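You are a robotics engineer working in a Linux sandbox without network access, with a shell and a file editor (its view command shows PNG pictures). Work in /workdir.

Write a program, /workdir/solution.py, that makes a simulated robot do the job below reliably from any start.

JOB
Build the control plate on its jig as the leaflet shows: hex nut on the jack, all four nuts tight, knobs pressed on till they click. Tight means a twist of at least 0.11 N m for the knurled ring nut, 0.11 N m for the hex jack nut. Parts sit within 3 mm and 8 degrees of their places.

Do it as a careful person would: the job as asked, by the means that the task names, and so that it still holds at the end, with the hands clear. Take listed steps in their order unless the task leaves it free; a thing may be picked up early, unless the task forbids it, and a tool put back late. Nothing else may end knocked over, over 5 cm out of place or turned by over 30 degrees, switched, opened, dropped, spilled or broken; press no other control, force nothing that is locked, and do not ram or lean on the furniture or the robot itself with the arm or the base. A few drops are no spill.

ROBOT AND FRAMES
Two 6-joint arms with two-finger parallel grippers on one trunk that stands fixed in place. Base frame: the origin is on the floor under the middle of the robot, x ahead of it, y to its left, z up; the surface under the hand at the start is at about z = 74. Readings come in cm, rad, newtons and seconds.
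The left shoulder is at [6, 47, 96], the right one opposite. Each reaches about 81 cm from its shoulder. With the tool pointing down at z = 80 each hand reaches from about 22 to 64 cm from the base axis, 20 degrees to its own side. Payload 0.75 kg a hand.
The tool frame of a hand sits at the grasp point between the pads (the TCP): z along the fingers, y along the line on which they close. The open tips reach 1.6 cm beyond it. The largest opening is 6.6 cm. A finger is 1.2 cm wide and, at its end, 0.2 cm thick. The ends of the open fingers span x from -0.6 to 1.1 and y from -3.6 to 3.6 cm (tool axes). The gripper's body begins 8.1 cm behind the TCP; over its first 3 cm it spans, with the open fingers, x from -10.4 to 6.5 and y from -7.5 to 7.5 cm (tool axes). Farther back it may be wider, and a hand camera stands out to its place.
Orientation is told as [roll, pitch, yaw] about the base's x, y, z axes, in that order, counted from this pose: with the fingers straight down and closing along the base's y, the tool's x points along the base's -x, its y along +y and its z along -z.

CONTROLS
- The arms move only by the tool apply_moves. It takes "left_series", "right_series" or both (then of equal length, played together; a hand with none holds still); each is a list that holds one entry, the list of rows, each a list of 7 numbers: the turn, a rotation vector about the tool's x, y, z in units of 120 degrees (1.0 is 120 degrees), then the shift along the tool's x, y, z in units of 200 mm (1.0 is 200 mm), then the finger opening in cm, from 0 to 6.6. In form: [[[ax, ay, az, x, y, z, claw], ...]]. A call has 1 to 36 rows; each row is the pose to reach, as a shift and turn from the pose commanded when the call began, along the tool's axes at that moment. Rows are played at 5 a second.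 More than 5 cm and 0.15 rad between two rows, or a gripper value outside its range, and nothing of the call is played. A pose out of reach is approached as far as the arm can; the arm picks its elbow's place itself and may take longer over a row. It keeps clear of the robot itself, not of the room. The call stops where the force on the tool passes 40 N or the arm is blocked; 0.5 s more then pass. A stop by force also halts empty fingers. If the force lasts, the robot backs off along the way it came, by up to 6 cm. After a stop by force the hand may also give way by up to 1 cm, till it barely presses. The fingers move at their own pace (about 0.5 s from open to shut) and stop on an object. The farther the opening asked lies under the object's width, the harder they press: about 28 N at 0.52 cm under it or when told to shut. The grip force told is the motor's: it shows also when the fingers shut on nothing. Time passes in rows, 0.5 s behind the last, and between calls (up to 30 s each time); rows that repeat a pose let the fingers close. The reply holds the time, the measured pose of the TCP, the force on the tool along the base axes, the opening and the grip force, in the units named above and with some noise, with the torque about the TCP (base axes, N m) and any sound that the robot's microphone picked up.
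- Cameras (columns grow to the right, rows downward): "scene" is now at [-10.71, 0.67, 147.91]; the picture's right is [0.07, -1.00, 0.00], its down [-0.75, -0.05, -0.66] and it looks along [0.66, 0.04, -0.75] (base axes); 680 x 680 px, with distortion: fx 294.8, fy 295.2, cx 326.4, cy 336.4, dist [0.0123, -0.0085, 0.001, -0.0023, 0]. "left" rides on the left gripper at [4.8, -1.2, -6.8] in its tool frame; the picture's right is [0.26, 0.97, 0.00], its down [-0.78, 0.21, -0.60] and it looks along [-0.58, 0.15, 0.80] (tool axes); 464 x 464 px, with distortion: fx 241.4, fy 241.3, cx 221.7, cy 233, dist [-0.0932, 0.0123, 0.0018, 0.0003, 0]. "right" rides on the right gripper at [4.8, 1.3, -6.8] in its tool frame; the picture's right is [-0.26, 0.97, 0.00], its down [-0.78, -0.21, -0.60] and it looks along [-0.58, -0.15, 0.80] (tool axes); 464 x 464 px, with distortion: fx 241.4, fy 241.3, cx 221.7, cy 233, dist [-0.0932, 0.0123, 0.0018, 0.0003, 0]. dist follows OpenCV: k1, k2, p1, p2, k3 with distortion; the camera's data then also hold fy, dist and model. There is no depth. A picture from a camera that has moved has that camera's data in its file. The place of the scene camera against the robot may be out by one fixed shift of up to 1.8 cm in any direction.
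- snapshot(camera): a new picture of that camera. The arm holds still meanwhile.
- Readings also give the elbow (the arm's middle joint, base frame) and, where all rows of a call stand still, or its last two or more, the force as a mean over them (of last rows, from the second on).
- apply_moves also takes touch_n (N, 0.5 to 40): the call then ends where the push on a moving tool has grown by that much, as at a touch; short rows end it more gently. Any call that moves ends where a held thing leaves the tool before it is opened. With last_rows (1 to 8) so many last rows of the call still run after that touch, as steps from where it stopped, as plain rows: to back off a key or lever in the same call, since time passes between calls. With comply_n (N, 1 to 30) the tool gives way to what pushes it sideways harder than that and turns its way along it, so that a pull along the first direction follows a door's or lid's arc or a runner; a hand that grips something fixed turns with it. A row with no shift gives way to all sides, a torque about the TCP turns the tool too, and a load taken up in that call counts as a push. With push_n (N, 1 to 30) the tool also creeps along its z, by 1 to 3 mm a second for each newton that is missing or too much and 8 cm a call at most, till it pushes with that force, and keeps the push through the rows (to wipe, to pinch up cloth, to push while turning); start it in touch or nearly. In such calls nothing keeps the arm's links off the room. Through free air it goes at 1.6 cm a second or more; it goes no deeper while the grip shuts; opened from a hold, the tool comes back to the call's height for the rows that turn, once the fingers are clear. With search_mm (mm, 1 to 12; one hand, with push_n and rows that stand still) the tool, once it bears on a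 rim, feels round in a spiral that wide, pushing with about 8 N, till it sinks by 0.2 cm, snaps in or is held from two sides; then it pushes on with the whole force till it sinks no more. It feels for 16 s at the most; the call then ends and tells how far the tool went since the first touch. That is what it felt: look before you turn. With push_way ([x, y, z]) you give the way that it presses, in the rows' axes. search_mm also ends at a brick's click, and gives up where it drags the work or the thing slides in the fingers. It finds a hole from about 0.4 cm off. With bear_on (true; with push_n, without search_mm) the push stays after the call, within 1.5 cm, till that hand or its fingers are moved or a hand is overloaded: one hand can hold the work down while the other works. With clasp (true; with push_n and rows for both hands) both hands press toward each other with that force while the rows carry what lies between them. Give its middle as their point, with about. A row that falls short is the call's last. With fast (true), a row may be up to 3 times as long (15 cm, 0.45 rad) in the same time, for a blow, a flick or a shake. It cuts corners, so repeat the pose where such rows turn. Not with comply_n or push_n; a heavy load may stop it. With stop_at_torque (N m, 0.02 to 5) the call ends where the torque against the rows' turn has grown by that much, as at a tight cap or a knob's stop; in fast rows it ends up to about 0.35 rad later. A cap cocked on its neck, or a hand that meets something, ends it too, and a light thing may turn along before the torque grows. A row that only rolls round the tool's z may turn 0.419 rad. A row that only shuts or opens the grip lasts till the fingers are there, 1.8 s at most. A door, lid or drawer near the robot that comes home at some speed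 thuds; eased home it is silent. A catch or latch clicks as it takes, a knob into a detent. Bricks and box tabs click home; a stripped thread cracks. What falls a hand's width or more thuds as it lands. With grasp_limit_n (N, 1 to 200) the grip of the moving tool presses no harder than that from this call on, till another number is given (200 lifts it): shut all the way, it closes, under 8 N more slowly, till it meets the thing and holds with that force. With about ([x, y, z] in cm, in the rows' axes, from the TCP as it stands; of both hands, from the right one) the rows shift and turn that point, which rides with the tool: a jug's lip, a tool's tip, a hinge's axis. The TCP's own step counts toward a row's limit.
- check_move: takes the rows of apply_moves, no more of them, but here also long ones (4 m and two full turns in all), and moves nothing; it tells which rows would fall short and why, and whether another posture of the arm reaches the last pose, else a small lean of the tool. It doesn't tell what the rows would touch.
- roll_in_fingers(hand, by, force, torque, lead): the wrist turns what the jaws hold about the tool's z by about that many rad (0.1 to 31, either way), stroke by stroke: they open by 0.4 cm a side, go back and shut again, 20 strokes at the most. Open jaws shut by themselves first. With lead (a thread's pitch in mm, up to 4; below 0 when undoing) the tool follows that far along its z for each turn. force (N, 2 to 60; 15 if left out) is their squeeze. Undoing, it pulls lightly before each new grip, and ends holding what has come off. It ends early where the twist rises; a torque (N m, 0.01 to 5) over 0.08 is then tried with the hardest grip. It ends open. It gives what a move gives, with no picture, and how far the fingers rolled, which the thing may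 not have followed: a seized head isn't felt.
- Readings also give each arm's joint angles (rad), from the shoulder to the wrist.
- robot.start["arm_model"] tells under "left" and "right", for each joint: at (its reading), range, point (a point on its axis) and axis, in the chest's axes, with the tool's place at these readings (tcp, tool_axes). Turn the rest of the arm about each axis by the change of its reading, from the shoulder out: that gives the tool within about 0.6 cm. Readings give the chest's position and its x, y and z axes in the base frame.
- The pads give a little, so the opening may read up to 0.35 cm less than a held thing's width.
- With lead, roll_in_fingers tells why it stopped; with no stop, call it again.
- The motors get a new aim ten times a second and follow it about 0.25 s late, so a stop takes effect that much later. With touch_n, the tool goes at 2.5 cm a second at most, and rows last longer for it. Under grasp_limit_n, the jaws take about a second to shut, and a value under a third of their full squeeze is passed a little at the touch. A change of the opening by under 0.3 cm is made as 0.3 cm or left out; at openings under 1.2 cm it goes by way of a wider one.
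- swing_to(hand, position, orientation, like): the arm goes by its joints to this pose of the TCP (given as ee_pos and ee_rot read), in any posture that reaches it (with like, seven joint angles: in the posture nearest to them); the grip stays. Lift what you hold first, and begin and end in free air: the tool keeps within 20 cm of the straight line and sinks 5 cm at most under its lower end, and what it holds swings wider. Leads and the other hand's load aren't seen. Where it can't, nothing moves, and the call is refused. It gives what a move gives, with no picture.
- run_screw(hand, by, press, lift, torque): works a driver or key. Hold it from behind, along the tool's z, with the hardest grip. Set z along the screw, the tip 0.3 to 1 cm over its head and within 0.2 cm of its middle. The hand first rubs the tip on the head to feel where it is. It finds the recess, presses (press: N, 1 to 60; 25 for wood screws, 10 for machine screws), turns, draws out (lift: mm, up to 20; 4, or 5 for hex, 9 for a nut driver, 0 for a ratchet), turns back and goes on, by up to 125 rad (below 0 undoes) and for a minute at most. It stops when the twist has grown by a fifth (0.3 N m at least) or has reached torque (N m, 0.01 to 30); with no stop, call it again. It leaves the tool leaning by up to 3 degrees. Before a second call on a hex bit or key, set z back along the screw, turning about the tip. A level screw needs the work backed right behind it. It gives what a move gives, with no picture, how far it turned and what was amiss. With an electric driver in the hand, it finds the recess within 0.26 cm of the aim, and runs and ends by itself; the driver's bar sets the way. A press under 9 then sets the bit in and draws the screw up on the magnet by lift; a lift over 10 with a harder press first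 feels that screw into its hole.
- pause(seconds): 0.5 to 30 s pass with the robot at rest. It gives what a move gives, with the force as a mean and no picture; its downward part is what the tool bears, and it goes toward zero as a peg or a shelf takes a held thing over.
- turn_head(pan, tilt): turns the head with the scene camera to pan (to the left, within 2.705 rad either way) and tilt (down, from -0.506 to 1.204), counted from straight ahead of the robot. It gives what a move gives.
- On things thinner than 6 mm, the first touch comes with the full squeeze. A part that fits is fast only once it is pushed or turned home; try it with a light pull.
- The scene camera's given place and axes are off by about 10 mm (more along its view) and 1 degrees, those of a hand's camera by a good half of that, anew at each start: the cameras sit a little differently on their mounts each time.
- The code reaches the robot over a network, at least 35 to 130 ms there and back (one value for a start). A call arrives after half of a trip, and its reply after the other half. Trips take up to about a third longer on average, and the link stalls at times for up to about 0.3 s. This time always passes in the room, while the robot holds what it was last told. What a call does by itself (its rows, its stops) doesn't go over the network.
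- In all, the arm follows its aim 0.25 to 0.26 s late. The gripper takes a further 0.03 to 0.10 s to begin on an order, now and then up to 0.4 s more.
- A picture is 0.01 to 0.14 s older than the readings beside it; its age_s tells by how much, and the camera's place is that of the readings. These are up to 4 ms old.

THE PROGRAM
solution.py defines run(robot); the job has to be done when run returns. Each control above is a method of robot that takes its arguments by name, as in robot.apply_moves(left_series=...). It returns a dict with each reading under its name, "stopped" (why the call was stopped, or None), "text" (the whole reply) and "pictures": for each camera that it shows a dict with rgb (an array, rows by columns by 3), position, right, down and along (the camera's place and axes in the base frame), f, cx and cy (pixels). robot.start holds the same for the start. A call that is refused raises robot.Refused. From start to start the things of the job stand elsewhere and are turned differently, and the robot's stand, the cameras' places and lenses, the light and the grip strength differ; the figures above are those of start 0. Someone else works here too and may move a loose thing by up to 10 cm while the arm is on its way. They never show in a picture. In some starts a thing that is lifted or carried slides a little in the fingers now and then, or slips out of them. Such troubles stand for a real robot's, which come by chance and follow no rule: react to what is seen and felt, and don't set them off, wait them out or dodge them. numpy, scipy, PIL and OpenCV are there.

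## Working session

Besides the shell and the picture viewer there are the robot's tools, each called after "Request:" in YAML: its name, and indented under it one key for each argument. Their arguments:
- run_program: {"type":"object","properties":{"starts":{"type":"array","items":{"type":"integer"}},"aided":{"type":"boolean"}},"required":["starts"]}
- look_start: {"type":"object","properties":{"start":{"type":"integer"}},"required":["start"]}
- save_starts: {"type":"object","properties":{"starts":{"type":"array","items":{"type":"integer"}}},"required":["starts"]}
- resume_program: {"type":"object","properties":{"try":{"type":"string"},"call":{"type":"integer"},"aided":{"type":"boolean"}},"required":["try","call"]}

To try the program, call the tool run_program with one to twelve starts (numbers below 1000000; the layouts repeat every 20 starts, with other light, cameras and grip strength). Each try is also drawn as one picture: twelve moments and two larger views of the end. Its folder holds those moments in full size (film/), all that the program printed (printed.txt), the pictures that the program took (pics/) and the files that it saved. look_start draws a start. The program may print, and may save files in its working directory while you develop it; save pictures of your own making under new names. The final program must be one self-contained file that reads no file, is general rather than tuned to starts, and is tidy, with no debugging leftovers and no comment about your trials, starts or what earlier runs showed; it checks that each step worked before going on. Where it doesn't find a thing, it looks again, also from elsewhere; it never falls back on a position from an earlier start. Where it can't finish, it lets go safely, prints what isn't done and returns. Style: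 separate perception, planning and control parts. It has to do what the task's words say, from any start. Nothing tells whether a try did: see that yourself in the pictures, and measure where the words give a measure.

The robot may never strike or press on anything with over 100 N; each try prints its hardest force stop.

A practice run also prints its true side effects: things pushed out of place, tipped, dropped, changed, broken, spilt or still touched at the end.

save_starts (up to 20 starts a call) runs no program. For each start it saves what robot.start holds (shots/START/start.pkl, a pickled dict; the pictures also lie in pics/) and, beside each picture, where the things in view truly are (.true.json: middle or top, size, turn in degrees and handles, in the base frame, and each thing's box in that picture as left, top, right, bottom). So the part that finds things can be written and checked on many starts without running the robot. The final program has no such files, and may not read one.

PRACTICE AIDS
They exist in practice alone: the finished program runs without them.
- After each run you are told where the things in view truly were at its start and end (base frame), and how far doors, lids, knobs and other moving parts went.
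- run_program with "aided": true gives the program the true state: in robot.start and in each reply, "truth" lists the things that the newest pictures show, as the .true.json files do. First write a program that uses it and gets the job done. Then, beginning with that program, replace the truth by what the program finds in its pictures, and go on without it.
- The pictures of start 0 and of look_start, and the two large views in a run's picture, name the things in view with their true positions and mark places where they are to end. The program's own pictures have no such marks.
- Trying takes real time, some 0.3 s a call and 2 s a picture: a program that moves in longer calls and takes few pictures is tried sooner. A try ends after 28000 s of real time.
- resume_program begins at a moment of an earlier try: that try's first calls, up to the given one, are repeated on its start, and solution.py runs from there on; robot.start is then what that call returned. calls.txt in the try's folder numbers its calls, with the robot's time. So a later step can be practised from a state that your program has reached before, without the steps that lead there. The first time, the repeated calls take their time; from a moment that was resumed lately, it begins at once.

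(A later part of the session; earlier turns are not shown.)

```bash
cd /workdir; cat src/3_view.py src/4_find.py
```

```text
# ============================================================ perception: fitting shapes to a picture

class View:
    """One picture with its camera."""

    def __init__(self, picture):
        self.rgb = picture["rgb"]
        self.focal = np.array([picture["f"], picture.get("fy", picture["f"])])
        self.centre = np.array([picture["cx"], picture["cy"]])
        self.lens = np.array(picture.get("dist", np.zeros(5)), float)
        axes = np.c_[picture["right"], picture["down"], picture["along"]]
        self.told = pose(picture["position"], Rotation.from_matrix(axes).as_matrix())
        self.T = self.told.copy()
        self.size = np.array(self.rgb.shape[1::-1])
        self.screens = []               # (shape, pose) of what may stand in front of anything
        self.soft = cv2.GaussianBlur(self.rgb.astype(np.float32), (0, 0), 0.7)
        self.image = self.soft @ np.float32([[0.33, 1, 0], [0.34, -1, 0.8], [0.33, 0, -0.8]])
        light = self.image[..., 0]
        self.light = cv2.GaussianBlur(light, (0, 0), 2) + 0.25 * np.percentile(light, 70)
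        self.slopes = [cv2.Sobel(self.image, -1, *d) / 8 / self.light[..., None] for d in ((1, 0), (0, 1))]

    @property
    def eye(self):
        return self.T[:3, 3]

    def pixels(self, points):
        local = (points - self.eye) @ self.T[:3, :3]
        p = local[..., :2] / np.maximum(local[..., 2:], 0.1)
        r2 = np.minimum((p * p).sum(-1, keepdims=True), 6)
        k1, k2, p1, p2, k3 = self.lens
        bent = p * (1 + r2 * (k1 + r2 * (k2 + r2 * k3)))
        bent += 2 * p[..., :1] * p[..., 1:] * [p1, p2] + (r2 + 2 * p * p) * [p2, p1]
        return bent * self.focal + self.centre

    def rays(self, pixels):
        seen = (np.asarray(pixels, float) - self.centre) / self.focal
        p = cv2.undistortPointsIter(seen.reshape(-1, 1, 2), np.eye(3), self.lens, None, None, (3, 30, 1e-7))[:, 0]
        return unit(np.c_[p, np.ones(len(p))] @ self.T[:3, :3].T)

    def ground(self, pixels, z):
        rays = self.rays(pixels)
        return self.eye + rays * (z - self.eye[2]) / np.minimum(rays[:, 2:], -1e-3)

    def read(self, image, pixels):
        grid = pixels.reshape(len(pixels), -1, 2).astype(np.float32)
        values = cv2.remap(image, grid, None, cv2.INTER_LINEAR, borderMode=cv2.BORDER_REPLICATE)
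        return values.reshape(pixels.shape[:-1] + image.shape[2:])

    def sees(self, points, others=(), margin=0.06):
        """Which points lie in the picture with nothing in front of them."""
        pixels = self.pixels(points)
        free = ((pixels > 4) & (pixels < self.size - 5)).all(1)
        for group, slack in ((self.screens, margin), (others, -0.004)):
            for shape, T in group:
                if free.any():
                    back = inverse(T)
                    free[free] = ~shape.hides(carry(back, self.eye), carry(back, points[free]), slack)
        return free

    def visible(self, shape, T, others=()):
        index = shape.shows(carry(inverse(T), self.eye))
        return index[self.sees(carry(T, shape.points[index]), others)]

    def trace(self, shape, T, index):
        """Place, pixel, normal in the picture and weight of the given edge samples."""
        points = carry(T, shape.points[index])
        pixels = self.pixels(points)
        run = (self.pixels(points + 0.1 * shape.spans[index] @ T[:3, :3].T) - pixels) * 10
        return points, pixels, unit(run[:, ::-1] * [-1, 1]), np.minimum(norm(run, axis=1) / 2.5, 1)

    def crispness(self, pixels, normals):
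        """How clearly an edge runs across the normals at these pixels, from -1 to 1."""
        gx, gy = (self.read(slope, pixels) for slope in self.slopes)
        nx, ny = normals[..., :1], normals[..., 1:]
        across, along = norm(gx * nx + gy * ny, axis=-1), norm(gy * nx - gx * ny, axis=-1)
        return (across - along) / (across + along + 0.05)

    def nearest_edges(self, pixels, normals, reach):
        """Offset along each normal to the most likely edge, and the trust in it from 0 to 1."""
        span = max(2, np.ceil(2 * reach)) + 1
        t = np.arange(-span, span + 0.01, 0.5)
        line = pixels[:, None] + t[:, None] * normals[:, None]
        side = (normals[:, ::-1] * [-1, 1])[:, None]
        profile = sum(self.read(self.image, line + k * side) for k in (-1, 0, 1)) / 3
        slope = norm(profile[:, 2:] - profile[:, :-2], axis=2)
        before, here, after = slope[:, :-2], slope[:, 1:-1], slope[:, 2:]
        peak = (here > before) & (here >= after)
        offset = t[2:-2] + peak * 0.25 * (before - after) / np.minimum(before - 2 * here + after, -1e-6)
        contrast = (here / self.read(self.light, pixels)[:, None]) ** 2
        trust = peak * contrast / (contrast + 0.04 ** 2) * np.exp(-0.5 * (offset / reach) ** 2)
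        best = np.arange(len(pixels)), trust.argmax(1)
        return offset[best], trust[best]

    def leverage(self, points, normals, pivot):
        """Pixels moved along the normals for each unit of a twist about pivot."""
        here = self.pixels(points)
        rate = np.stack([((self.pixels(points + 1e-3 * e) - here) * normals).sum(1) for e in np.eye(3)], 1) * 1e3
        return np.c_[rate, np.cross(points - pivot, rate)]


class Fit:
    """A fitted pose T, the share of its outline found, how much outline that is, and what it tells."""

    def __init__(self, T, score=0.0, amount=0.0, information=np.zeros((6, 6))):
        self.T, self.score, self.amount, self.information = T, score, amount, information


FINE = (2, 1.5, 1, 0.8, 0.8)
WIDE = (5, 4, 3, 3) + FINE


def loose(sideways, height, tilt, yaw):
    """The covariance of a twist that is known this well."""
    return np.diag(np.square([sideways, sideways, height, tilt, tilt, yaw]))


def fit_shape(view, shape, expected, spread, pivot, others=(), reaches=FINE, start=None, keep=None):
    """Fit the edges of a shape; spread is the covariance of a twist of its expected pose about pivot."""
    T = expected if start is None else start
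    prior = np.linalg.inv(spread)
    step = untwist(T @ inverse(expected), pivot)
    for k, reach in enumerate(reaches):
        if k % 3 == 0:
            index = view.visible(shape, T, others)
            index = index if keep is None else index[keep[index]]
            if len(index) < 6:
                return Fit(T)
        points, pixels, normals, weight = view.trace(shape, T, index)
        offset, trust = view.nearest_edges(pixels, normals, reach)
        J = view.leverage(points, normals, pivot + step[:3])
        weighted = J.T * trust * weight / (0.5 + reach / 2) ** 2
        information = weighted @ J
        step = step + np.linalg.solve(information + prior, weighted @ offset - prior @ step)
        T = twist(step, pivot) @ expected
    return Fit(T, trust @ weight / weight.sum(), weight.sum(), information)


def best_shift(view, pixels, normals, weight, radius, step=1.5):
    """The shift in the picture that lays a traced outline best on edges, and how well."""
    thinned = np.diff(np.floor(np.r_[0, np.cumsum(weight)] * min(1, 250 / weight.sum()))) > 0
    if thinned.sum() < 5:
        return np.zeros(2), 0.0
    grid = np.arange(-np.ceil(radius / step), np.ceil(radius / step) + 1) * step
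    shifts = np.stack(np.meshgrid(grid, grid), -1).reshape(-1, 2)
    scores = view.crispness(pixels[thinned, None] + shifts, normals[thinned, None]).mean(0)
    return shifts[scores.argmax()], scores.max()


def swing_onto(view, shape, T, radius, rolls=(0,), others=()):
    """Swing a shape about the eye until its outline lies on edges."""
    index = view.visible(shape, T, others)
    if len(index) < 6:
        return T
    middle = carry(T, shape.points[index].mean(0))
    sight = unit(middle - view.eye)
    rolled = [twist(np.r_[0, 0, 0, sight * roll], view.eye) @ T for roll in rolls]
    tries = [best_shift(view, *view.trace(shape, R, index)[1:], radius) for R in rolled]
    best = int(np.argmax([score for _, score in tries]))
    ray = view.rays(view.pixels(middle) + tries[best][0])[0]
    return twist(np.r_[0, 0, 0, np.cross(sight, ray)], view.eye) @ rolled[best]



# ============================================================ perception: finding the station and the parts

def colour_cues(rgb):
    """Logarithms of brightness, redness and blueness."""
    r, g, b = np.moveaxis(np.log(rgb + 6), -1, 0)
    return np.stack([(r + g + b) / 3, r - g, b - g], -1)


def find_station(view):
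    """Rough pose of the work frame from a picture whose camera is given in the base frame, or None."""
    cell, x, y = 0.25, np.arange(15, 85, 0.25), np.arange(-55, 55, 0.25)
    points = np.stack(np.broadcast_arrays(x[:, None], y, BENCH_HEIGHT + 1.2), -1)
    pixels = view.pixels(points)
    light, red, blue = np.moveaxis(colour_cues(view.read(view.soft, pixels)), -1, 0)
    inside = ((pixels > 0) & (pixels < view.size)).all(-1)
    bench = inside & (red - blue > 0.3) & (light > np.percentile(light, 50))
    if bench.sum() < 2000:
        return None
    darker, redder = np.median(light[bench]) - light, red - np.median(red[bench])
    walnut = (np.clip(redder / 0.15, 0, 1) * np.clip(darker / 0.3, 0, 1) * inside).astype(np.float32)
    span = np.arange(-16, 16.01, cell)
    grid = np.stack(np.broadcast_arrays(span[:, None], span, 0), -1)
    best, found = 0.35, None
    for yaw in deg(np.arange(-40, 41, 4)):
        outside = (abs(grid @ turn(UP * yaw))[..., :2] - [3.5, 11.5]).max(-1)
        jig, rim = outside < 0, (outside > 0.8) & (outside < 3)
        scores = cv2.filter2D(walnut, -1, (jig / jig.sum() - 2 * rim / rim.sum()).astype(np.float32))
        i, j = np.unravel_index(scores.argmax(), scores.shape)
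        if scores[i, j] > best:
            best, found = scores[i, j], upright((x[i], y[j], BENCH_HEIGHT), yaw)
    note('jig', best)
    if found is None:
        return None
    return fit_shape(view, STATION, found, loose(0.7, 0.01, 0.001, 0.05), found[:3, 3], reaches=(3, 3) + FINE).T


# The colour cues of each material against the bench: lit, shaded and, if it shines, glinting.
TONES = {"wood": ((0, 0, 0), (-0.4, 0.01, -0.02)),
         "walnut": ((-0.55, 0.22, 0.12), (-1.2, 0.26, 0.05)),
         "steel": ((0.15, -0.17, 0.31), (-0.25, -0.09, 0.17)),
         "cream": ((0.33, -0.14, 0.22), (-0.25, -0.04, 0.07)),
         "black": ((-0.9, -0.07, 0.16), (-1.3, 0.07, -0.05), (-0.55, -0.16, 0.3)),
         "orange": ((-0.37, 0.27, -0.05), (-0.9, 0.3, -0.15)),
         "brass": ((-0.18, 0.01, -0.25), (-0.5, 0.1, -0.45), (0.15, -0.07, -0.18), (0.35, -0.17, 0.03))}
TONE_NAMES = list(TONES)
CUE_SCALE = np.float32([0.3, 0.06, 0.08])


def paint(view, shape, T):
    """The corner pixel of a patch round a shape, and the index of the tone at each of its pixels, else -1."""
    pixels = view.pixels(carry(T, shape.corners))
    corner = np.clip(pixels.min(0) - 1, -40, view.size).astype(int)
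    size = np.clip(pixels.max(0) + 2, corner + 1, view.size + 40).astype(int) - corner
    patch = np.full(size[::-1], -1, np.int8)
    eye = carry(inverse(T), view.eye)
    for solid in sorted(shape.solids, key=lambda s: -norm(s.middle - eye)):
        mask = fill(patch.shape, view.pixels(carry(T, solid.corners)) - corner)
        if len(shape.solids) == 1 and solid.rims:
            rims = [fill(patch.shape, view.pixels(carry(T, rim)) - corner) for rim, _ in solid.rims]
            mask &= np.sum(rims, axis=0) < 2
        patch[mask] = TONE_NAMES.index(solid.tone)
    return corner, patch


class Colours:
    """How badly each tone fits each pixel of a view, and how odd the pixel is where only known things stand."""

    def __init__(self, view, bodies):
        self.view, cues = view, colour_cues(view.soft)
        self.size = cues.shape[:2]
        self.clear = ~self.covered(view.screens, 9)
        bench = self.clear & (cues[..., 1] - cues[..., 2] > 0.3) & (cues[..., 0] > np.percentile(cues[..., 0], 45))
        middle = np.median(cues[bench], axis=0) if bench.any() else cues.mean((0, 1))
        local = middle.astype(np.float32)
        for reach in ((0.7, 0.16, 0.1), (0.5, 0.06, 0.06)):
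            weight = (self.clear & (abs(cues - local) < reach).all(-1)).astype(np.float32)[..., None]
            small = cv2.resize(np.dstack([cues * weight, weight]), None, fx=0.125, fy=0.125, interpolation=cv2.INTER_AREA)
            small = cv2.GaussianBlur(small, (0, 0), 2.5)
            local = cv2.resize(np.float32((small[..., :3] + 0.01 * middle) / (small[..., 3:] + 0.01)), self.size[::-1])
        cues = (cues - local) / CUE_SCALE
        self.misfit = np.array([np.log1p(np.min([((cues - np.float32(t) / CUE_SCALE) ** 2).sum(-1) for t in tones], 0))
                                for tones in TONES.values()])
        self.clear[[0, -1]] = self.clear[:, [0, -1]] = False
        self.misfit *= self.clear
        self.odd = self.misfit[0].copy()
        self.expect(bodies)

    def covered(self, bodies, width, tone=None):
        mask = np.zeros(self.size, np.uint8)
        for shape, T in bodies:
            for solid in shape.solids:
                corners = carry(T, solid.corners)
                if tone in (None, solid.tone):
                    along = np.vstack([corners, carry(T, solid.points[::4])])
                    along = along[(along - self.view.eye) @ self.view.T[:3, 2] > 1]
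                    if len(along) > 2:
                        mask |= fill(self.size, self.view.pixels(along))
        return cv2.dilate(mask, np.ones((width, width), np.uint8)) > 0

    def expect(self, bodies):
        """Count the colours of these bodies as nothing odd."""
        for tone in {solid.tone for shape, _ in bodies for solid in shape.solids} - {"wood"}:
            mask = self.covered(bodies, 5, tone)
            self.odd[mask] = np.minimum(self.odd[mask], np.maximum(self.misfit[TONE_NAMES.index(tone)][mask] - 0.7, 0))

    def spots(self, centre, reach, z):
        """Pixels of odd blobs of a small part's size round a place, the oddest first."""
        span = np.arange(-reach - 2, reach + 2, 0.2)
        points = np.stack(np.broadcast_arrays(centre[0] + span[:, None], centre[1] + span, z), -1)
        pixels = self.view.pixels(points)
        odd = self.view.read(np.minimum(self.odd, 3), pixels)
        blob = cv2.GaussianBlur(odd, (0, 0), 2.5) - cv2.GaussianBlur(odd, (0, 0), 7)
        peaks = (blob == cv2.dilate(blob, np.ones((9, 9), np.uint8))) & (blob > 0.3)
        peaks &= ((pixels > 8) & (pixels < self.view.size - 8)).all(-1) & (norm(points - self.view.eye, axis=-1) < 46)
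        peaks &= (norm(points[..., :2] - centre[:2], axis=-1) < reach) & on_bench(points)
        peaks &= cv2.GaussianBlur(odd, (0, 0), 10) < 1.35
        return pixels[peaks][np.argsort(-blob[peaks])][:24]

    def match(self, shape, T, radius):
        """The pose at the same height that explains most oddness: oddness explained, share explained, pose."""
        corner, patch = paint(self.view, shape, T)
        pivot = carry(T, shape.middle)
        scale = self.view.focal[0] / norm(pivot - self.view.eye)
        rim = int(0.35 * scale + 1.5)
        patch = np.pad(patch, rim, constant_values=-1)
        near = cv2.dilate((patch >= 0).astype(np.uint8), np.ones((2 * rim + 1,) * 2, np.uint8)) > 0
        stride = max(1, int(0.17 * scale + 0.5))
        rows, columns = np.array(np.nonzero(near[::stride, ::stride])) * stride
        tones, rows, columns = patch[rows, columns], rows + corner[1] - rim, columns + corner[0] - rim
        if (tones >= 0).sum() < 6:
            return 0.0, 0.0, T
        grid = np.arange(-int(radius * scale / stride), int(radius * scale / stride) + 1) * stride
        shifts = np.stack(np.meshgrid(grid, grid), -1).reshape(-1, 2)
        index = np.clip(rows + shifts[:, 1:], 0, self.size[0] - 1) * self.size[1] \
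            + np.clip(columns + shifts[:, :1], 0, self.size[1] - 1)
        inside = index[:, tones >= 0]
        gain = (self.odd.take(inside) - self.misfit.take(inside + tones[tones >= 0].astype(int) * self.odd.size)).sum(1)
        best = gain.argmax()
        odd = self.odd.take(index[best]).sum() + 0.2 * len(tones)
        moved = self.view.ground((self.view.pixels(pivot) + shifts[best])[None], pivot[2])[0]
        return gain[best] * (stride / scale) ** 2, gain[best] / odd, shifted(T, moved - pivot)


def on_bench(points):
    return (points[..., 0] > BENCH[0]) & (points[..., 0] < BENCH[1])


class Supports:
    """The level tops on which a loose part may rest."""

    def __init__(self, bodies):
        self.relief = Relief(bodies)
        heights, counts = np.unique(self.relief.grid.round(2), return_counts=True)
        self.levels = [float(z) for z in heights[counts * Relief.CELL ** 2 > 12]]

    def bears(self, point, z):
        return (abs(self.relief.at(point + level(circle(0.7, sides=8), 0)) - z) < 0.03).any()

    def admits(self, shape, T):
        """Whether a shape has room in this pose."""
        points = carry(T, shape.middle + (np.vstack([shape.corners, shape.middle]) - shape.middle) * [0.65, 0.65, 1])
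        return (points[:, 2] > self.relief.at(points) - 0.3).all()


def best_rests(colours, supports, pixel, kind, toppled):
    """The matches of the ways in which a part of a kind may rest at a pixel."""
    view, shape, matches = colours.view, kind.shape, []
    for rest in [np.eye(4)] + kind.falls * toppled:
        period = kind.period if rest[2, 2] > 0.99 else 2 * np.pi
        middle = carry(rest, shape.middle)
        for z in supports.levels:
            point = view.ground(pixel[None], z + middle[2])[0]
            if not supports.bears(point, z):
                continue
            tries = [colours.match(shape, upright(point, yaw) @ pose(-middle) @ rest, 1.1)
                     for yaw in np.arange(0, period or 0.1, deg(45))]
            tries.sort(key=lambda match: -match[0])
            for best in tries[:2]:
                if period and best[1] > 0 and best[0] > 0.7 * tries[0][0]:
                    pivot = carry(best[2], shape.middle)
                    best = max([best] + [colours.match(shape, twist(np.r_[0, 0, 0, UP * yaw], pivot) @ best[2], 0.35)
                                         for yaw in deg([-15, 15])], key=lambda match: match[0])
                if supports.admits(shape, best[2]):
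                    matches.append(best)
            if kind is JACK and len(tries) > 2:
                matches.append(colours.match(shape, tries[0][2] @ upright((0, 0, 0), np.pi / 2), 0.35))
    if kind in (WASHER, RING_NUT, HEX_NUT):
        point = view.ground(pixel[None], PEG_TOP)[0]
        peg = min(PEGS, key=lambda p: norm(p - point))
        if norm(peg - point) < 2.5:
            for rest, period in ((np.eye(4), kind.period), (LEANING, 2 * np.pi)):
                poses = [upright(peg, yaw) @ rest for yaw in np.arange(0, period or 0.1, deg(15))]
                poses = [T for T in poses if norm(view.ground(pixel[None], T[2, 3])[0] - T[:3, 3]) < 1.2]
                matches += sorted((colours.match(shape, T, 0.2) for T in poses), key=lambda match: -match[0])[:1]
    return matches


def refit(view, part, spread, others=(), reaches=WIDE, swing=0.0):
    """A part with its pose fitted to the edges in a view, turned about its own axis by up to swing."""
    shape = part.kind.shape
    fit = fit_shape(view, shape, part.T, spread, part.middle, others, reaches)
    index = view.visible(shape, fit.T, others) if swing and part.kind.period else ()
    if len(index) > 6:
        def crispness(T):
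            _, pixels, normals, weight = view.trace(shape, T, index)
            return view.crispness(pixels, normals) @ weight

        yaw = max(np.arange(-swing, swing + 0.01, 0.03), key=lambda yaw: crispness(fit.T @ upright((0, 0, 0), yaw)))
        if abs(yaw) > 0.025:
            start = fit.T @ upright((0, 0, 0), yaw)
            turned = part.T @ upright((0, 0, 0), yaw_of(inverse(part.T) @ start))
            fit = max(fit, fit_shape(view, shape, turned, spread, part.middle, others, start=start), key=lambda f: f.score)
    return Part(part.kind, fit.T, fit.score)


def find_parts(view, kinds, centre, reach, bodies, toppled=False):
    """The loose parts of some kinds that a view shows round a place, beside the known bodies."""
    colours, supports, parts = Colours(view, bodies), Supports(bodies), []
    for pixel in colours.spots(centre, reach, 1.0):
        x, y = np.rint(pixel).astype(int)
        half = int(view.focal[0] / norm(view.ground(pixel[None], 1.0) - view.eye)) + 1
        if colours.odd[max(y - half, 0):y + half, max(x - half, 0):x + half].mean() < 0.35:
            continue
        matches = [(gain, Part(kind, T)) for kind in kinds
                   for gain, share, T in best_rests(colours, supports, pixel, kind, toppled) if share > 0.1]
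        matches.sort(key=lambda match: -match[0])
        best, value = None, 0
        for gain, part in matches[:4]:
            if gain < 0.6 * matches[0][0]:
                break
            tilt = 0.002 if tilt_of(part.T) < 0.01 else 0.08
            part = refit(view, part, loose(0.25, 0.01 + tilt, tilt, 0.2), bodies + [p.body for p in parts], (3, 2) + FINE, 0.42)
            gain, share, _ = colours.match(*part.body, 0)
            if gain * part.score ** 2 > value and (part.T[2, 3] > 0.8 or supports.admits(*part.body)):
                best, value = part, gain * part.score ** 2
                best.share, best.gain, best.edges = share, gain, part.score
        if best:
            best.vis = view.sees(carry(best.T, best.kind.shape.corners[::2]), margin=0.1).mean()
            best.score = (best.share + best.edges) * best.vis
            if best.score > 0.6 and norm(best.middle - view.eye) < 50:
                parts.append(best)
                colours.expect([best.body])
    return parts
```

```bash
cd /workdir; cat src/5_arm.py src/6_see.py
```

```text
# ============================================================ control: one arm

FLANGE = np.array([[0, 0, 1.0], [0, 1, 0], [-1, 0, 0]])
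FINGERS_DOWN = np.diag([-1.0, 1, -1])
JOINT_AXES = (UP, Y_AXIS, Y_AXIS, X_AXIS, Y_AXIS, X_AXIS)
FULL_OPEN = 6.6
SOFTNESS = np.array([0, 1, 0.9, 2.5, 2.3, 0])
LEARNING = (0.4, 0.6, 0.3, 0.3, 0.3, 0.3)
SURE_PLAY = (0.7, 0.9, 0.7, 0.7, 0.7, 0.7)


class Linkage:
    """The arm's kinematics. Joints: waist, shoulder, elbow bend, forearm roll, wrist pitch, wrist roll."""

    def __init__(self, model, chest):
        points = np.array(model["point"], float)
        self.shoulder = points[1] + chest
        self.upper, self.fore = norm(points[3] - points[1]), norm(points[5] - points[3])
        self.hand = norm(model["tcp"] - points[5])
        rise = np.arcsin((points[3, 2] - points[1, 2]) / self.upper)
        if (points[3] - points[1])[:2] @ (points[5] - points[1])[:2] < 0:
            rise = np.pi - rise
        self.lowest = model["range"][1][1] - model["at"][1] - rise
        self.roll_limit = model["range"][6][1]

    def chain(self, q):
        """Tool pose, and the axis and a point of each joint."""
        R, at, axes, points = np.eye(3), self.shoulder, [], []
        for axis, angle, length in zip(JOINT_AXES, q, (0, self.upper, self.fore, 0, 0, self.hand)):
            axes.append(R @ axis)
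            points.append(at)
            R = R @ turn(axis * angle)
            at = at + R[:, 0] * length
        return pose(at, R @ FLANGE), np.array(axes), np.array(points)

    def tool(self, q):
        return self.chain(q)[0]

    def joints(self, T):
        """Joint angles for a tool pose or a stack of them; beyond reach the elbow is straight."""
        wrist = T[..., :3, 3] - self.hand * T[..., :3, 2] - self.shoulder
        waist = np.arctan2(wrist[..., 1], wrist[..., 0])
        cosine = ((wrist * wrist).sum(-1) - self.upper ** 2 - self.fore ** 2) / (2 * self.upper * self.fore)
        bend = np.arccos(np.clip(cosine, -1, 1))
        shoulder = (-np.arctan2(wrist[..., 2], norm(wrist[..., :2], axis=-1))
                    - np.arctan2(self.fore * np.sin(bend), self.upper + self.fore * np.cos(bend)))
        forearm = Rotation.from_euler("ZY", np.stack([waist, shoulder + bend], -1)).as_matrix()
        M = forearm.swapaxes(-1, -2) @ T[..., :3, :3] @ FLANGE.T
        return np.stack([waist, shoulder, bend, np.arctan2(M[..., 1, 0], -M[..., 2, 0]),
                         np.arccos(np.clip(M[..., 0, 0], -1, 1)), np.arctan2(M[..., 0, 1], M[..., 0, 2])], -1)

    def slack(self, q):
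        """The smallest angle left to a limit or a singular posture."""
        _, shoulder, bend, forearm, pitch, roll = q.T
        return np.min([self.lowest - 0.04 - shoulder, (bend - 0.36) / 2, 2.7 - bend, 1.5 - abs(forearm),
                       pitch - 0.3, 2.1 - pitch, self.roll_limit - 0.12 - abs(roll)], axis=0)


class Calibration:
    """Kalman filter for where the arm truly is: its base, its joints' zeros and its camera's mount."""

    SIGHTING = np.diag(np.square([0.02] * 3 + [0.0008] * 3))

    def __init__(self, linkage, base, mount):
        self.linkage, self.base, self.mount = linkage, base, mount.copy()
        self.zeros = np.zeros(6)
        self.spread = np.diag(np.square([2.0, 2.0, 0.7, 0.006, 0.006, 0.05]
                                        + [0.02, 0.012, 0.012, 0.045, 0.04, 0.055] + [0.45] * 3 + [0.008] * 3))

    def tool(self, q):
        return self.base @ self.linkage.tool(q + self.zeros)

    def joints(self, T):
        return self.linkage.joints(inverse(self.base) @ T) - self.zeros

    def rates(self, q, pivot):
        """The twist of the camera about pivot for each unit of each unknown."""
        tool, axes, points = self.linkage.chain(q + self.zeros)
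        axes, points, camera = axes @ self.base[:3, :3].T, carry(self.base, points), self.base @ tool @ self.mount
        frame = (self.base @ tool)[:3, :3].T

        def spins(directions, through):
            return np.c_[np.cross(directions, pivot - through), directions]

        def slides(directions):
            return np.c_[directions, np.zeros((3, 3))]

        return np.vstack([slides(np.eye(3)), spins(np.eye(3), np.zeros(3)), spins(axes, points),
                          slides(frame), spins(frame, camera[:3, 3])]).T

    def doubt(self, q, pivot):
        J = self.rates(q, pivot)
        return J @ self.spread @ J.T + self.SIGHTING

    def absorb(self, J, error, noise):
        gain = self.spread @ J.T @ np.linalg.inv(J @ self.spread @ J.T + noise)
        step = gain @ error
        self.spread = self.spread - gain @ J @ self.spread
        self.spread = (self.spread + self.spread.T) / 2
        self.base = twist(step[:6], np.zeros(3)) @ self.base
        self.zeros = self.zeros + step[6:12]
        self.mount = twist(step[12:], self.mount[:3, 3]) @ self.mount

    def learn_camera(self, q, camera, information, pivot):
        """Take in a measured camera pose."""
        self.spread[:3, :3] += np.eye(3) * 0.012 ** 2
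        noise = np.linalg.inv(information + 1e-3 * np.eye(6)) + self.SIGHTING
        error = untwist(camera @ inverse(self.tool(q) @ self.mount), pivot)
        self.absorb(self.rates(q, pivot), error, noise)

    def learn_mount(self, mount, information):
        """Take in a measured pose of the camera in the tool frame."""
        noise = np.linalg.inv(information + 1e-3 * np.eye(6)) + self.SIGHTING / 2
        self.absorb(np.eye(18)[12:], untwist(mount @ inverse(self.mount), self.mount[:3, 3]), noise)


class Arm:
    """Moves one arm in the work frame, making up for the friction of its joints."""

    def __init__(self, robot, side):
        self.robot, self.side = robot, side
        self.linkage = Linkage(robot.start["arm_model"][side], np.array(robot.start["chest position"]))
        self.take(robot.start)
        self.told_mount = inverse(self.linkage.tool(self.q)) @ View(robot.start["pictures"][side]).told
        self.cal = Calibration(self.linkage, np.eye(4), self.told_mount)
        self.order = self.q.copy()      # the joint angles last commanded
        self.claw, self.squeeze = FULL_OPEN, 200
        # How far each joint stays off its order after it has moved up (row 0) or down (row 1).
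        self.lag = np.array([[-2, -5, -9, -3, -2, -3], [2, 32, 4, 3, 6, 3]]) * 1e-3
        self.play_used = np.full(6, 0.5)    # 1 where a joint is about to move up, 0 where down

    def take(self, reply):
        R = Rotation.from_euler("xyz", reply[self.side + "_ee_rot"]).as_matrix() @ FINGERS_DOWN
        self.q = self.linkage.joints(pose(reply[self.side + "_ee_pos"], R))
        self.opening = reply[self.side + "_width"]
        self.force = np.array(reply[self.side + "_force"])
        self.moment = np.array(reply[self.side + "_moment"])
        self.reply = reply
        if reply.get("stopped") or "heard" in reply["text"]: note('TEXT', self.side, reply["stopped"], [l for l in reply["text"].split("\n") if not l.startswith(("left_", "right_", "chest", "head pan", "time"))])

    @property
    def tool(self):
        return self.cal.tool(self.q)

    def slack(self, T):
        return self.linkage.slack(self.cal.joints(T))

    def snapshot(self):
        view = View(self.robot.snapshot(camera=self.side)["pictures"][self.side])
        view.q, view.opening = self.q, self.opening
        self.locate(view)
        return view

    def locate(self, view):
        """Set a view's camera and fingers from the calibration."""
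        view.tool = self.cal.tool(view.q)
        view.T = view.tool @ self.cal.mount
        view.screens = fingers_at(view.tool, view.opening)

    def play(self, orders, claw=None, **options):
        """Command a list of joint angles, one for each row."""
        self.claw = self.claw if claw is None else float(np.clip(claw, 0, FULL_OPEN))
        poses, last = [], self.order
        for order in orders:
            step = untwist(inverse(self.linkage.tool(last)) @ self.linkage.tool(order), np.zeros(3))
            swing = max(norm(step[3:]), abs(order - last).max())
            parts = int(max(norm(step[:3]) / 4.2, swing / (0.4 if options.get("fast") else 0.135))) + 1
            poses += [last + (order - last) * (k + 1) / parts for k in range(parts)]
            last = order
        while poses:
            back, rows = inverse(self.linkage.tool(self.order)), []
            for order in poses[:36]:
                step = untwist(back @ self.linkage.tool(order), np.zeros(3))
                if rows and norm(step[3:]) > 2.6:
                    break
                rows.append([*map(float, step[3:] / deg(120)), *map(float, step[:3] / 20), self.claw])
            reply = self.robot.apply_moves(**{self.side + "_series": [rows]}, **options)
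            band = np.maximum(self.lag[1] - self.lag[0], 2e-3) * SURE_PLAY
            for order in poses[:len(rows)]:
                self.play_used, self.order = np.clip(self.play_used + (order - self.order) / band, 0, 1), order
            poses = poses[len(rows):]
            self.take(reply)
            if reply["stopped"]:
                self.order, self.play_used = self.q.copy(), np.clip(self.lag[1] / band, 0, 1)
                return reply["stopped"]
        return None

    def swing(self, q):
        """Go to joint angles by an absolute order, so that the commanded pose is known exactly."""
        T = self.linkage.tool(q)
        angles = Rotation.from_matrix(T[:3, :3] @ FINGERS_DOWN).as_euler("xyz")
        reply = self.robot.swing_to(hand=self.side, position=T[:3, 3].tolist(), orientation=angles.tolist())
        self.take(reply)
        self.order, self.play_used = (self.q if reply["stopped"] else q).copy(), np.full(6, 0.5)
        self.check(reply["stopped"])

    def path(self, goals, pace, fast=False):
        """Joint angles along straight lines of the tool through the goals."""
        route, q = [], self.q
        for goal in goals:
            start, end = self.cal.tool(q), self.cal.joints(goal)
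            if self.linkage.slack(end) < -0.05:
                raise Trouble("out of reach")
            count = int(max(norm(goal[:3, 3] - start[:3, 3]) / pace, norm(goal[:3, 2] - start[:3, 2]) / 0.08,
                            abs(end[5] - q[5]) / (0.35 if fast else 0.125))) + 1
            for share in np.arange(1, count + 1) / count:
                axis = unit(start[:3, 2] + share * (goal[:3, 2] - start[:3, 2]))
                side = unit(np.cross(axis, X_AXIS))
                joints = self.cal.joints(pose(start[:3, 3] + share * (goal[:3, 3] - start[:3, 3]),
                                              np.c_[np.cross(side, axis), side, axis]))
                joints[5] = q[5] + share * (end[5] - q[5])
                route.append(joints)
            q = end
        return route

    def follow(self, route, claw=None, free=True, hold=1, **options):
        """Run through joint angles, ordering each joint ahead by its lag."""
        start, at, order = self.q, self.q.copy(), self.order.copy()
        heading, orders = np.zeros(6), []
        for q in route:
            moves = abs(q - at) > 6e-4
            heading = np.where(moves, np.sign(q - at), heading)
            order = np.where(moves, q - np.where(heading > 0, *self.lag), order)
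            at = np.where(moves, q, at)
            orders.append(order)
        stopped = self.play(orders + orders[-1:] * hold, claw, **options)
        LAGS.append((self.side, start, self.q, self.order, heading, free, self.force))
        if free and not stopped:
            for j in np.flatnonzero(heading):
                row, gone = int(heading[j] < 0), (self.q[j] - start[j]) * heading[j]
                lag = self.q[j] - self.order[j]
                if abs(gone) > 2e-3 or (self.lag[row, j] - lag) * heading[j] > 0:
                    self.lag[row, j] += np.clip(LEARNING[j] * (lag - self.lag[row, j]), -0.005, 0.005)
        return stopped

    def move(self, *goals, claw=None, pace=2.5, **options):
        """Go through tool poses in free air."""
        self.check(self.follow(self.path(goals, pace, options.get("fast")), claw, **options))

    def steps(self, shift, point=TIP):
        """Joint steps for a small shift of a point of the tool, by the shoulder and the light wrist joints."""
        tool, axes, points = self.linkage.chain(self.q + self.cal.zeros)
        rates = np.cross(axes, carry(tool, point) - points) @ self.cal.base[:3, :3].T
        ease = np.array([0.1, 1, 0.1, 1, 1, 0])
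        return ease * (np.linalg.pinv(rates.T * ease) @ shift)

    def taken_up(self, step):
        """The order at which the joints are just about to follow a step."""
        band = (self.lag[1] - self.lag[0]) * SURE_PLAY
        ahead = np.minimum(band * (1 - self.play_used), np.maximum(self.q - self.order - self.lag[0] + 1.5e-3, 0))
        return self.order + np.where(step > 4e-4, ahead, 0) - np.where(step < -4e-4, band * self.play_used, 0)

    def nudge(self, shift, point=TIP):
        """Shift the tool a little from where it is."""
        step, count = self.steps(shift, point), int(norm(shift) / 0.2) + 1
        if shift[2] < 0.1:
            step[1] = max(step[1], 0)
        order = self.taken_up(step)
        self.check(self.play([order + step * min(1, (k + 1) / count) for k in range(count + 1)]))

    def glide(self, goal, point=TIP, sideways=0.07, height=0.06, tries=7):
        """Come down until a point of the tool is where the goal puts it; tells what is left."""
        for left in range(tries, -1, -1):
            miss = carry(goal, point) - carry(self.tool, point)
            aligned = norm(miss[:2]) < sideways or left < 3

            if left == 0 or aligned and abs(miss[2]) < height:
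                return miss
            if miss[2] > 2 * height:
                self.move(shifted(self.tool, UP * 0.8), shifted(goal, UP * 0.3), pace=0.5)
            else:
                drop = max(-miss[2], 0)
                self.nudge(np.r_[miss[:2], -drop if aligned and drop < 0.3 else -drop * 0.55], point)

    def relax(self):
        """Stop pressing on whatever the tool touches."""
        self.check(self.play([self.q - self.lag.mean(0)] * 2))
        self.play_used[:] = 0.5

    def bearing(self, depth):
        """The joint steps that press straight down, as hard as a spring sunk by depth."""
        tool, axes, points = self.linkage.chain(self.q + self.cal.zeros)
        levers = -np.cross(axes, carry(tool, TIP) - points)[:, 2]
        step = levers * SOFTNESS
        return step * depth / (step @ levers)

    def wiggle(self, radius, depth, spin=0.0, turns=3):
        """Bear down while the wrist leads the tool round a widening spiral."""
        down = self.bearing(depth)
        order, share = self.taken_up(down * [0, 1, 0, 0, 0, 0]) + down, np.arange(1, 11 * turns + 1) / (11 * turns)
        size, phase = (0.08 + radius * share) / 21.5, 2 * np.pi * turns * share
        orders = np.tile(order, (len(share), 1))
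        orders[:, 3:] += np.c_[size * np.sin(phase), size * np.cos(phase), spin * np.sin(phase * 5 / 3)]
        self.check(self.play([*orders, order, order]))

    @staticmethod
    def check(stopped):
        if stopped:
            raise Trouble("the arm was stopped")

    def grip(self, opening, squeeze=None):
        """Move the fingers alone."""
        options = {}
        if squeeze is not None and squeeze != self.squeeze:
            self.squeeze = options["grasp_limit_n"] = squeeze
        self.play([self.order], opening, **options)

def sight_fingers(arm, view):
    """Refine the camera's mount from the outline of the fingers."""
    cal = arm.cal
    ends = Shape([Solid(carry(T, shape.solids[0].corners), step=0.12)
                  for shape, T in fingers_at(np.eye(4), view.opening)])
    view.T, view.screens = cal.mount.copy(), []
    front = np.vstack([np.einsum("nkj,nj->nk", s.normals, view.eye - s.points) > 0 for s in ends.solids])
    keep = (front[:, 0] != front[:, 1]) & (ends.points[:, 2] > -1.8)
    spread = cal.spread[12:, 12:] + cal.SIGHTING
    starts = [np.eye(4)]
    if spread[:3, :3].trace() > 0.2 ** 2:
        sight, index = unit(TIP - view.eye), np.flatnonzero(keep)
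        starts = []
        for depth in (-0.9, -0.45, 0, 0.45, 0.9):
            T = pose(sight * depth)
            shift, _ = best_shift(view, *view.trace(ends, T, index)[1:], 40)
            tip = carry(T, TIP)
            starts.append(shifted(T, view.eye + view.rays(view.pixels(tip) + shift)[0] * norm(tip - view.eye) - tip))
    fit = max((fit_shape(view, ends, np.eye(4), spread, view.eye, reaches=WIDE, start=T, keep=keep) for T in starts),
              key=lambda f: f.score)
    if fit.score > 0.6:
        cal.learn_mount(inverse(fit.T) @ view.T, fit.information / 4)
    arm.locate(view)
    return fit.score


def sight_station(arm, view, others=()):
    """Refine the calibration from the jig and the peg board; tells whether they were seen."""
    cal = arm.cal
    index = view.visible(STATION, np.eye(4), others)
    if len(index) < 60:
        return 0
    pivot = STATION.points[index].mean(0)
    doubt = cal.doubt(view.q, pivot)
    points, _, normals, _ = view.trace(STATION, np.eye(4), index)
    J = view.leverage(points, normals, pivot)
    blur = np.sqrt(np.percentile(((J @ doubt) * J).sum(1), 80))
    start = None
    if blur > 1.5:
        sight = unit(pivot - view.eye)
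        roll = 2.5 * np.sqrt(sight @ doubt[3:, 3:] @ sight)
        rolls = np.linspace(-roll, roll, 2 * int(roll / 0.03) + 1) if roll > 0.03 else (0,)
        start = swing_onto(view, STATION, np.eye(4), min(3 * blur, 50), rolls, others)
    reaches = (6, 5, 4) + WIDE if blur > 3 else WIDE if blur > 0.7 else FINE
    fit = fit_shape(view, STATION, np.eye(4), doubt * 2, pivot, others, reaches, start)
    if fit.score > 0.55 and fit.amount > 40:
        # Undo the pull of the prior, so that the filter does not count it twice.
        step = untwist(fit.T, pivot)
        information = fit.information / 4
        step += np.linalg.solve(fit.information + 1e-3 * np.eye(6), np.linalg.solve(doubt * 2, step))
        cal.learn_camera(view.q, inverse(twist(step, pivot)) @ view.T, information, pivot)
        arm.locate(view)
    note('station', arm.side, blur, fit.score, fit.amount, untwist(fit.T, pivot))
    return fit.score
```

```bash
cd /workdir/dev; cat harness.py build.sh last.sh e5.py e9.py e11.py
```

```text
import pickle, os, time, glob
import numpy as np
import core
from core import *
class Counted:
    """counts calls, keeps truth"""
    def __init__(s,robot): s.r=robot; s.start=robot.start; s.Refused=robot.Refused; s.truth=robot.start.get('truth'); s.last=None
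    def __getattr__(s,n):
        if n.startswith('__') or n=='r': raise AttributeError(n)
        f=getattr(s.r,n)
        def g(**k):
            core.CALLS[0]+=1
            r=f(**k)
            if 'truth' in r: s.truth=r['truth']
            s.last=r
            return r
        return g
    def __reduce__(s): return (int,())
def begin(robot):
    core.LOG[0]=open('log.txt','w')
    return Counted(robot)
def save(name,state):
    pickle.dump((core.CALLS[0],state),open(f'ck_{name}.pkl','wb')); note('CHECKPOINT',name); print('ck',name,core.CALLS[0])
def load(path):
    n,state=pickle.load(open(path,'rb')); core.CALLS[0]=n
    return state
def truth_parts(truth,origin):
    out=[]
    if isinstance(truth,dict): truth=truth['things']
    for t in truth:
        c=np.array(t['centre'])-origin; yaw=deg(t['yaw']+90)
        k={'control pot':POT,'jack socket':JACK,'bare control plate':PLATE,'brass washer':WASHER,'knurled ring nut':RING_NUT,'hex jack nut':HEX_NUT,'cream dome knob':KNOB}.get(t['name'])
        if k is None: continue
        c[2]-=k.height/2
        if k is POT: c[:2]+=0.65*np.array([np.cos(yaw),np.sin(yaw)])
        if k in (POT,JACK,KNOB) and c[2]<0.3: c[2]=0
        out.append((k,upright(c,yaw)))
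    return out
def overlay(view,items,scale=2,centre=None,half=None):
    im=cv2.resize(view.rgb[...,::-1],None,fx=scale,fy=scale,interpolation=cv2.INTER_CUBIC)
    for shape,T,col in items:
        idx=view.visible(shape,T)
        if len(idx)==0: continue
        for p in view.pixels(carry(T,shape.points[idx])):
            cv2.circle(im,tuple(np.round(((p+.5)*scale-.5)*16).astype(int)),12,col,-1,cv2.LINE_AA,4)
    if centre is not None:
        c=(view.pixels(np.array(centre,float))*scale).astype(int); h=int(half*scale)
        im=cv2.copyMakeBorder(im,h,h,h,h,0); c=np.clip(c,0,464*scale); im=im[c[1]:c[1]+2*h,c[0]:c[0]+2*h]
    return im
#!/bin/bash
cd /workdir; cat src/[0-9]*.py > dev/core.py
#!/bin/bash
# usage: last.sh [cols] [scale] [grep -v pattern]
cd /workdir; R=$(ls -d runs/* | tail -1); echo $R; grep -Ev "${3:-station}" $R/log.txt | cut -c1-220; ls $R/o*.png >/dev/null 2>&1 && python3 dev/mont.py v/m.png ${1:-5} ${2:-0.72} $R/o*.png
from harness import *
def aim(tip,yaw=0,lean=0,tilt=0):
    R=turn(UP*yaw)@turn(X_AXIS*tilt)@turn(Y_AXIS*lean)@FINGERS_DOWN
    return pose(np.array(tip,float)-R@TIP,R)
def run(robot):
    robot=begin(robot)
    origin=np.array([t['centre'] for t in robot.truth if 'plate' in t['name']][0])-[12,0,0]; origin[2]=74
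    arms={s:Arm(robot,s) for s in('left','right')}
    for s,A in arms.items(): A.cal.base=pose(-origin)
    L,A=arms['left'],arms['right']
    L.move(aim(np.array([26,34,100])-origin,deg(-30)))
    for w in(6.6,3.5,1.5):
        A.grip(w); v=A.snapshot(); note('fingers',sight_fingers(A,v),A.cal.mount[:3,3]); 
    A.grip(5)
    for tip,yaw,lean in [((0,-4,14),0,-10),((0,-4,9),60,-10),((0,-6,8),120,0),((0,-6,8),-60,0),((2,0,7),0,-25),((4,-14,7),30,10),((0,4,7),45,-10),((0,-4,7),45,0)]:
        A.move(aim(tip,deg(yaw),deg(lean))); v=A.snapshot(); sight_fingers(A,v); sight_station(A,v)
    note('zeros',np.degrees(A.cal.zeros))
    save('cal',(arms,origin))
    rng=np.random.default_rng(0)
    for k in range(8):
        tip=np.array([rng.uniform(-8,-5),rng.uniform(-10,6),5]); yaw=rng.uniform(-.5,1.5)
        G=aim(tip,yaw)
        A.move(shifted(G,UP*2)); 
        note('--- far',(carry(A.tool,TIP)-tip-UP*2)*10,A.lag*1e3)
        for i in range(6):
            A.move(G,pace=0.6); note('miss mm',(carry(A.tool,TIP)-tip)*10,'dq',(A.q-A.cal.joints(G))*1e3,'ord',(A.q-A.order)*1e3)
        for i in range(1,4):
            A.move(shifted(G,-UP*.3*i),pace=0.3); note('down mm',(carry(A.tool,TIP)-tip+UP*.3*i)*10,'dq',(A.q-A.cal.joints(shifted(G,-UP*.3*i)))*1e3,'ord',(A.q-A.order)*1e3)
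    # press the bench with shut fingers
    G=aim((6,-2,1),deg(60)); A.move(shifted(G,UP*5),claw=0); A.move(G); A.settle(G)
    q0=None
    for i in range(1,26):
        g=shifted(G,-UP*(.25*i if i<8 else 2+(i-8)*.5)); q=A.cal.joints(g)
        if q0 is None: A.follow([q]); q0=q; o0=A.order.copy()
        else:
            st=A.play([o0+q-q0]*3)
            if st: note('STOP',st,A.reply['text']); break
        note('press',carry(g,TIP)[2],carry(A.tool,TIP),'F',A.force,'M',A.moment,'ord',(A.q-A.order)*1e3)
        if A.force[2]>30: break
    v=A.snapshot(); sight_station(A,v)
    A.move(shifted(G,UP*6))
from harness import *
from e5 import aim
N=[0]
def show(v,items,centre,tag):
    N[0]+=1; im=overlay(v,items,3,centre,70); cv2.putText(im,f'{core.CALLS[0]} {tag}',(4,16),0,.55,(0,255,255),2); cv2.imwrite(f'o{N[0]:03d}.png',im)
def spread(xy,z,tilt,yaw): return np.diag(np.square([xy,xy,z,tilt,tilt,yaw]))
def fitp(v,kind,T,S,others=(),wide=False):
    st=swing_onto(v,kind.shape,T,14) if wide else None
    f=fit_shape(v,kind.shape,T,S,carry(T,kind.shape.middle*[0,0,1]),others,WIDE,st)
    return f
def pick(A,kind,T,yaw,lean=0,squeeze=200,z=None):
    h=kind.grip_height if z is None else z
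    G=aim(T[:3,3]+UP*h,yaw,lean); now=carry(A.tool,TIP)
    A.move(shifted(A.tool,UP*max(0,7-now[2])),shifted(G,UP*(7-h-T[2,3])),shifted(G,UP*(kind.height-h+1.2)),claw=kind.grip_width+1.6)
    v=A.snapshot(); sight_fingers(A,v); sight_station(A,v)
    f=fitp(v,kind,T,spread(.3,.01,.002,.1),wide=True); note('seen',f.score,untwist(f.T@inverse(T),T[:3,3])); T=f.T
    G=aim(T[:3,3]+UP*h,yaw,lean)
    A.move(shifted(G,UP*.6),pace=.8); A.glide(G,sideways=.1); note('at',(carry(A.tool,TIP)-carry(G,TIP))*10)
    A.grip(0,squeeze); note('grip',A.opening,A.reply[A.side+'_grasp_force'])
    v=A.snapshot(); sight_station(A,v,[(kind.shape,T)])
    f=fitp(v,kind,T,spread(.1,.02,.01,.05)); note('held',f.score,untwist(f.T@inverse(T),T[:3,3])); show(v,[(kind.shape,f.T,(0,255,0))],T[:3,3]+UP*h,'held')
    return inverse(v.tool)@f.T
def inhand(A,kind,H,tag,others=()):
    v=A.snapshot(); T=v.tool@H; sight_station(A,v,[(kind.shape,T),*others]); T=v.tool@H
    f=fitp(v,kind,T,spread(.05,.03,.02,.02)); note('inhand',f.score,untwist(f.T@inverse(T),T[:3,3]),'at',f.T[:3,3],np.degrees(tilt_of(f.T)),np.degrees(yaw_of(f.T)))
    if tag: show(v,[(kind.shape,f.T,(0,255,0)),(STATION,np.eye(4),(255,255,0))],T[:3,3]+UP*kind.grip_height,tag)
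    return inverse(v.tool)@f.T
def insert(A,kind,H,target,entry,spin=0.0,first=True,tries=4,rad=.25,pre=.25):
    G=target@inverse(H); p=H[:3,3]; rise=entry-target[2,3]
    pos=lambda: ((A.tool@H)[:3,3]-target[:3,3])*10
    if first:
        up=UP*max(0,6.5-(A.tool@H)[2,3])
        A.move(shifted(A.tool,up),shifted(G,UP*(6.5-target[2,3])),shifted(G,UP*(rise+.7)))
    for t in range(tries):
        if t or not first: A.move(shifted(A.tool,UP*((rise+1.2)-pos()[2]/10)),shifted(G,UP*(rise+.6)),pace=.6)
        H=inhand(A,kind,H,None); G=target@inverse(H); p=H[:3,3]
        A.glide(shifted(G,UP*(rise+.1)),p,sideways=.06,height=.08); a=pos()
        A.nudge(-UP*max(pos()[2]/10-rise+.05,.05),p); b=pos()
        A.wiggle(rad,pre,spin); note('try',t,a,b,pos(),A.force)
        if pos()[2]/10<rise-.15: break
    else: inhand(A,kind,H,'fail'); return H,False
    for i in range(3):
        if pos()[2]<1.2: break
        if i==0: A.nudge(-UP*(pos()[2]/10),p)
        else: A.wiggle(.08,.15,.05,1)
        note('home',pos(),A.force)
    return H,True
def release(A,kind,T):
    A.grip(A.opening+1.2); A.move(shifted(A.tool,UP*3),pace=.8)
    v=A.snapshot(); sight_station(A,v,[(kind.shape,T)]); f=fitp(v,kind,T,spread(.05,.2,.05,.05),[(STATION,np.eye(4))]); note('final',f.score,untwist(f.T@inverse(T),T[:3,3]))
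    show(v,[(kind.shape,f.T,(0,255,0))],T[:3,3]+UP,'final')
def run(robot):
    robot=begin(robot)
    arms,origin=load('/workdir/runs/015_start15/ck_pot2.pkl')
    for a in arms.values(): a.robot=robot
    A=arms['right']
    import json
    P=truth_parts(json.load(open('/workdir/shots/15/pics/000_scene.true.json')),origin)
    # bring the jack over with the left arm
    L=arms['left']; T=[T for k,T in P if k is JACK][0]
    A.move(shifted(A.tool,UP*5),aim(np.array([26,-34,95])-origin,deg(30)))
    L.grip(5)
    for w in(3.5,5):
        L.grip(w); v=L.snapshot(); sight_fingers(L,v)
    for tip,yaw,lean in [((-6,12,12),-60,-15),((-8,10,9),-100,-10),((-8,10,8),-20,-10),((-8,10,8),-140,0),((-6,8,8),-60,-25)]:
        L.move(aim(tip,deg(yaw),deg(lean))); v=L.snapshot(); sight_fingers(L,v); sight_station(L,v)
    H=pick(L,JACK,T,deg(-50)); S=upright((-11,4,0),yaw_of(T)); G=S@inverse(H)
    L.move(shifted(L.tool,UP*4),shifted(G,UP*4),shifted(G,UP*.6)); L.glide(G); note('put',(L.tool@H)[:3,3]); release(L,JACK,S)
    L.move(shifted(L.tool,UP*6),aim(np.array([26,34,100])-origin,deg(-30)))
    H=pick(A,JACK,S,.8+wrap(yaw_of(S),np.pi)/2)
    target=upright((0,POST_Y[3],JACK_FLOOR),yaw_of(S)-wrap(yaw_of(S),np.pi))
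    save('held',(arms,origin,H,target))
    for k in range(10):
        H,ok=insert(A,JACK,H,target,LOW_BLOCK_TOP,.04,k==0); note('OK',ok)
    inhand(A,JACK,H,'home'); release(A,JACK,target)
    save('jack',(arms,origin))
from harness import *
from e9 import *
def recal(A):
    fresh=Calibration(A.linkage,A.cal.base,A.cal.mount); A.cal.spread=A.cal.spread+fresh.spread*.003
    A.move(shifted(A.tool,UP*5),claw=5)
    for tip,yaw,lean in [((0,-4,10),60,-10),((0,-6,9),120,0),((0,-6,9),-60,0),((2,0,9),0,-25),((4,-14,8),30,10),((0,-4,9),45,0)]:
        A.move(aim(tip,deg(yaw),deg(lean))); v=A.snapshot(); sight_fingers(A,v); sight_station(A,v,placed)
placed=[(POT.shape,pose((0,y,POT_FLOOR))) for y in POST_Y[:3]]+[(JACK.shape,pose((0,POST_Y[3],JACK_FLOOR)))]
def run(robot):
    robot=begin(robot)
    arms,origin=load('/workdir/runs/016_start15/ck_jack.pkl')
    for a in arms.values(): a.robot=robot
    A=arms['right']; recal(A)
    for k in range(4):
        A.move(aim((-2,POST_Y[k]-1,5.2),deg(20),deg(-30))); v=A.snapshot(); sight_station(A,v,placed); sh,T=placed[k]
        f=fit_shape(v,sh,T,spread(.04,.15,.01,.05),T[:3,3],[(STATION,np.eye(4))],WIDE); note('post',k,f.score,f.T[:3,3]); show(v,[(sh,f.T,(0,255,0))],T[:3,3]+UP*1.5,'post')
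    A.move(shifted(A.tool,UP*4))
    save('recal',(arms,origin))
    T=pose(PLATE_STAND); yaw=deg(90); lean=0
    for lean in deg(np.arange(0,-50,-2.)):
        if min(A.slack(aim(p,yaw,lean)) for p in [(12,0,1.5),(12,0,7),(0,0,7),(0,0,3)])>.03: break
    note('lean',np.degrees(lean))
    H=pick(A,PLATE,T,yaw,lean,z=-.25)
    target=pose((0,0,PLATE_SEAT)); G=target@inverse(H); p=H[:3,3]
    pos=lambda: ((A.tool@H)[:3,3]-target[:3,3])*10
    A.move(shifted(A.tool,UP*5.5),shifted(G,UP*4),shifted(G,UP*2.7))
    def look(tag):
        v=A.snapshot(); T=v.tool@H; sight_station(A,v,[(PLATE.shape,T),*placed]); T=v.tool@H
        f=fitp(v,PLATE,T,spread(.1,.05,.02,.02),placed); note('inhand',f.score,untwist(f.T@inverse(T),T[:3,3]),'at',f.T[:3,3],turn_vector(f.T[:3,:3]))
        N[0]+=1; cv2.imwrite(f'o{N[0]:03d}.png',overlay(v,[(PLATE.shape,f.T,(0,255,0))],1)); return inverse(v.tool)@f.T
    H=look('hover'); G=target@inverse(H); p=H[:3,3]
    A.move(shifted(G,UP*2.5),pace=.5); A.glide(shifted(G,UP*2.05),p); note('above',pos())
    for z in (1.6,1.2,.9,.6,.3,0):
        A.move(shifted(G,UP*z),pace=.25) if z>1 else A.nudge(np.r_[0,0,z-pos()[2]/10],p)
        note('down',z,pos(),A.force)
        if pos()[2]/10>z+.15: A.wiggle(.15,.2,.015,2); note('wiggle',pos(),A.force)
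    look('home')
    A.grip(4.8); A.move(shifted(A.tool,UP*3.5),pace=.8)
    v=A.snapshot(); sight_station(A,v,[(PLATE.shape,target),*placed]); f=fitp(v,PLATE,target,spread(.05,.2,.03,.02),placed); note('final',f.score,untwist(f.T@inverse(target),target[:3,3]))
    N[0]+=1; cv2.imwrite(f'o{N[0]:03d}.png',overlay(v,[(PLATE.shape,f.T,(0,255,0))],1))
    save('plate',(arms,origin))
```

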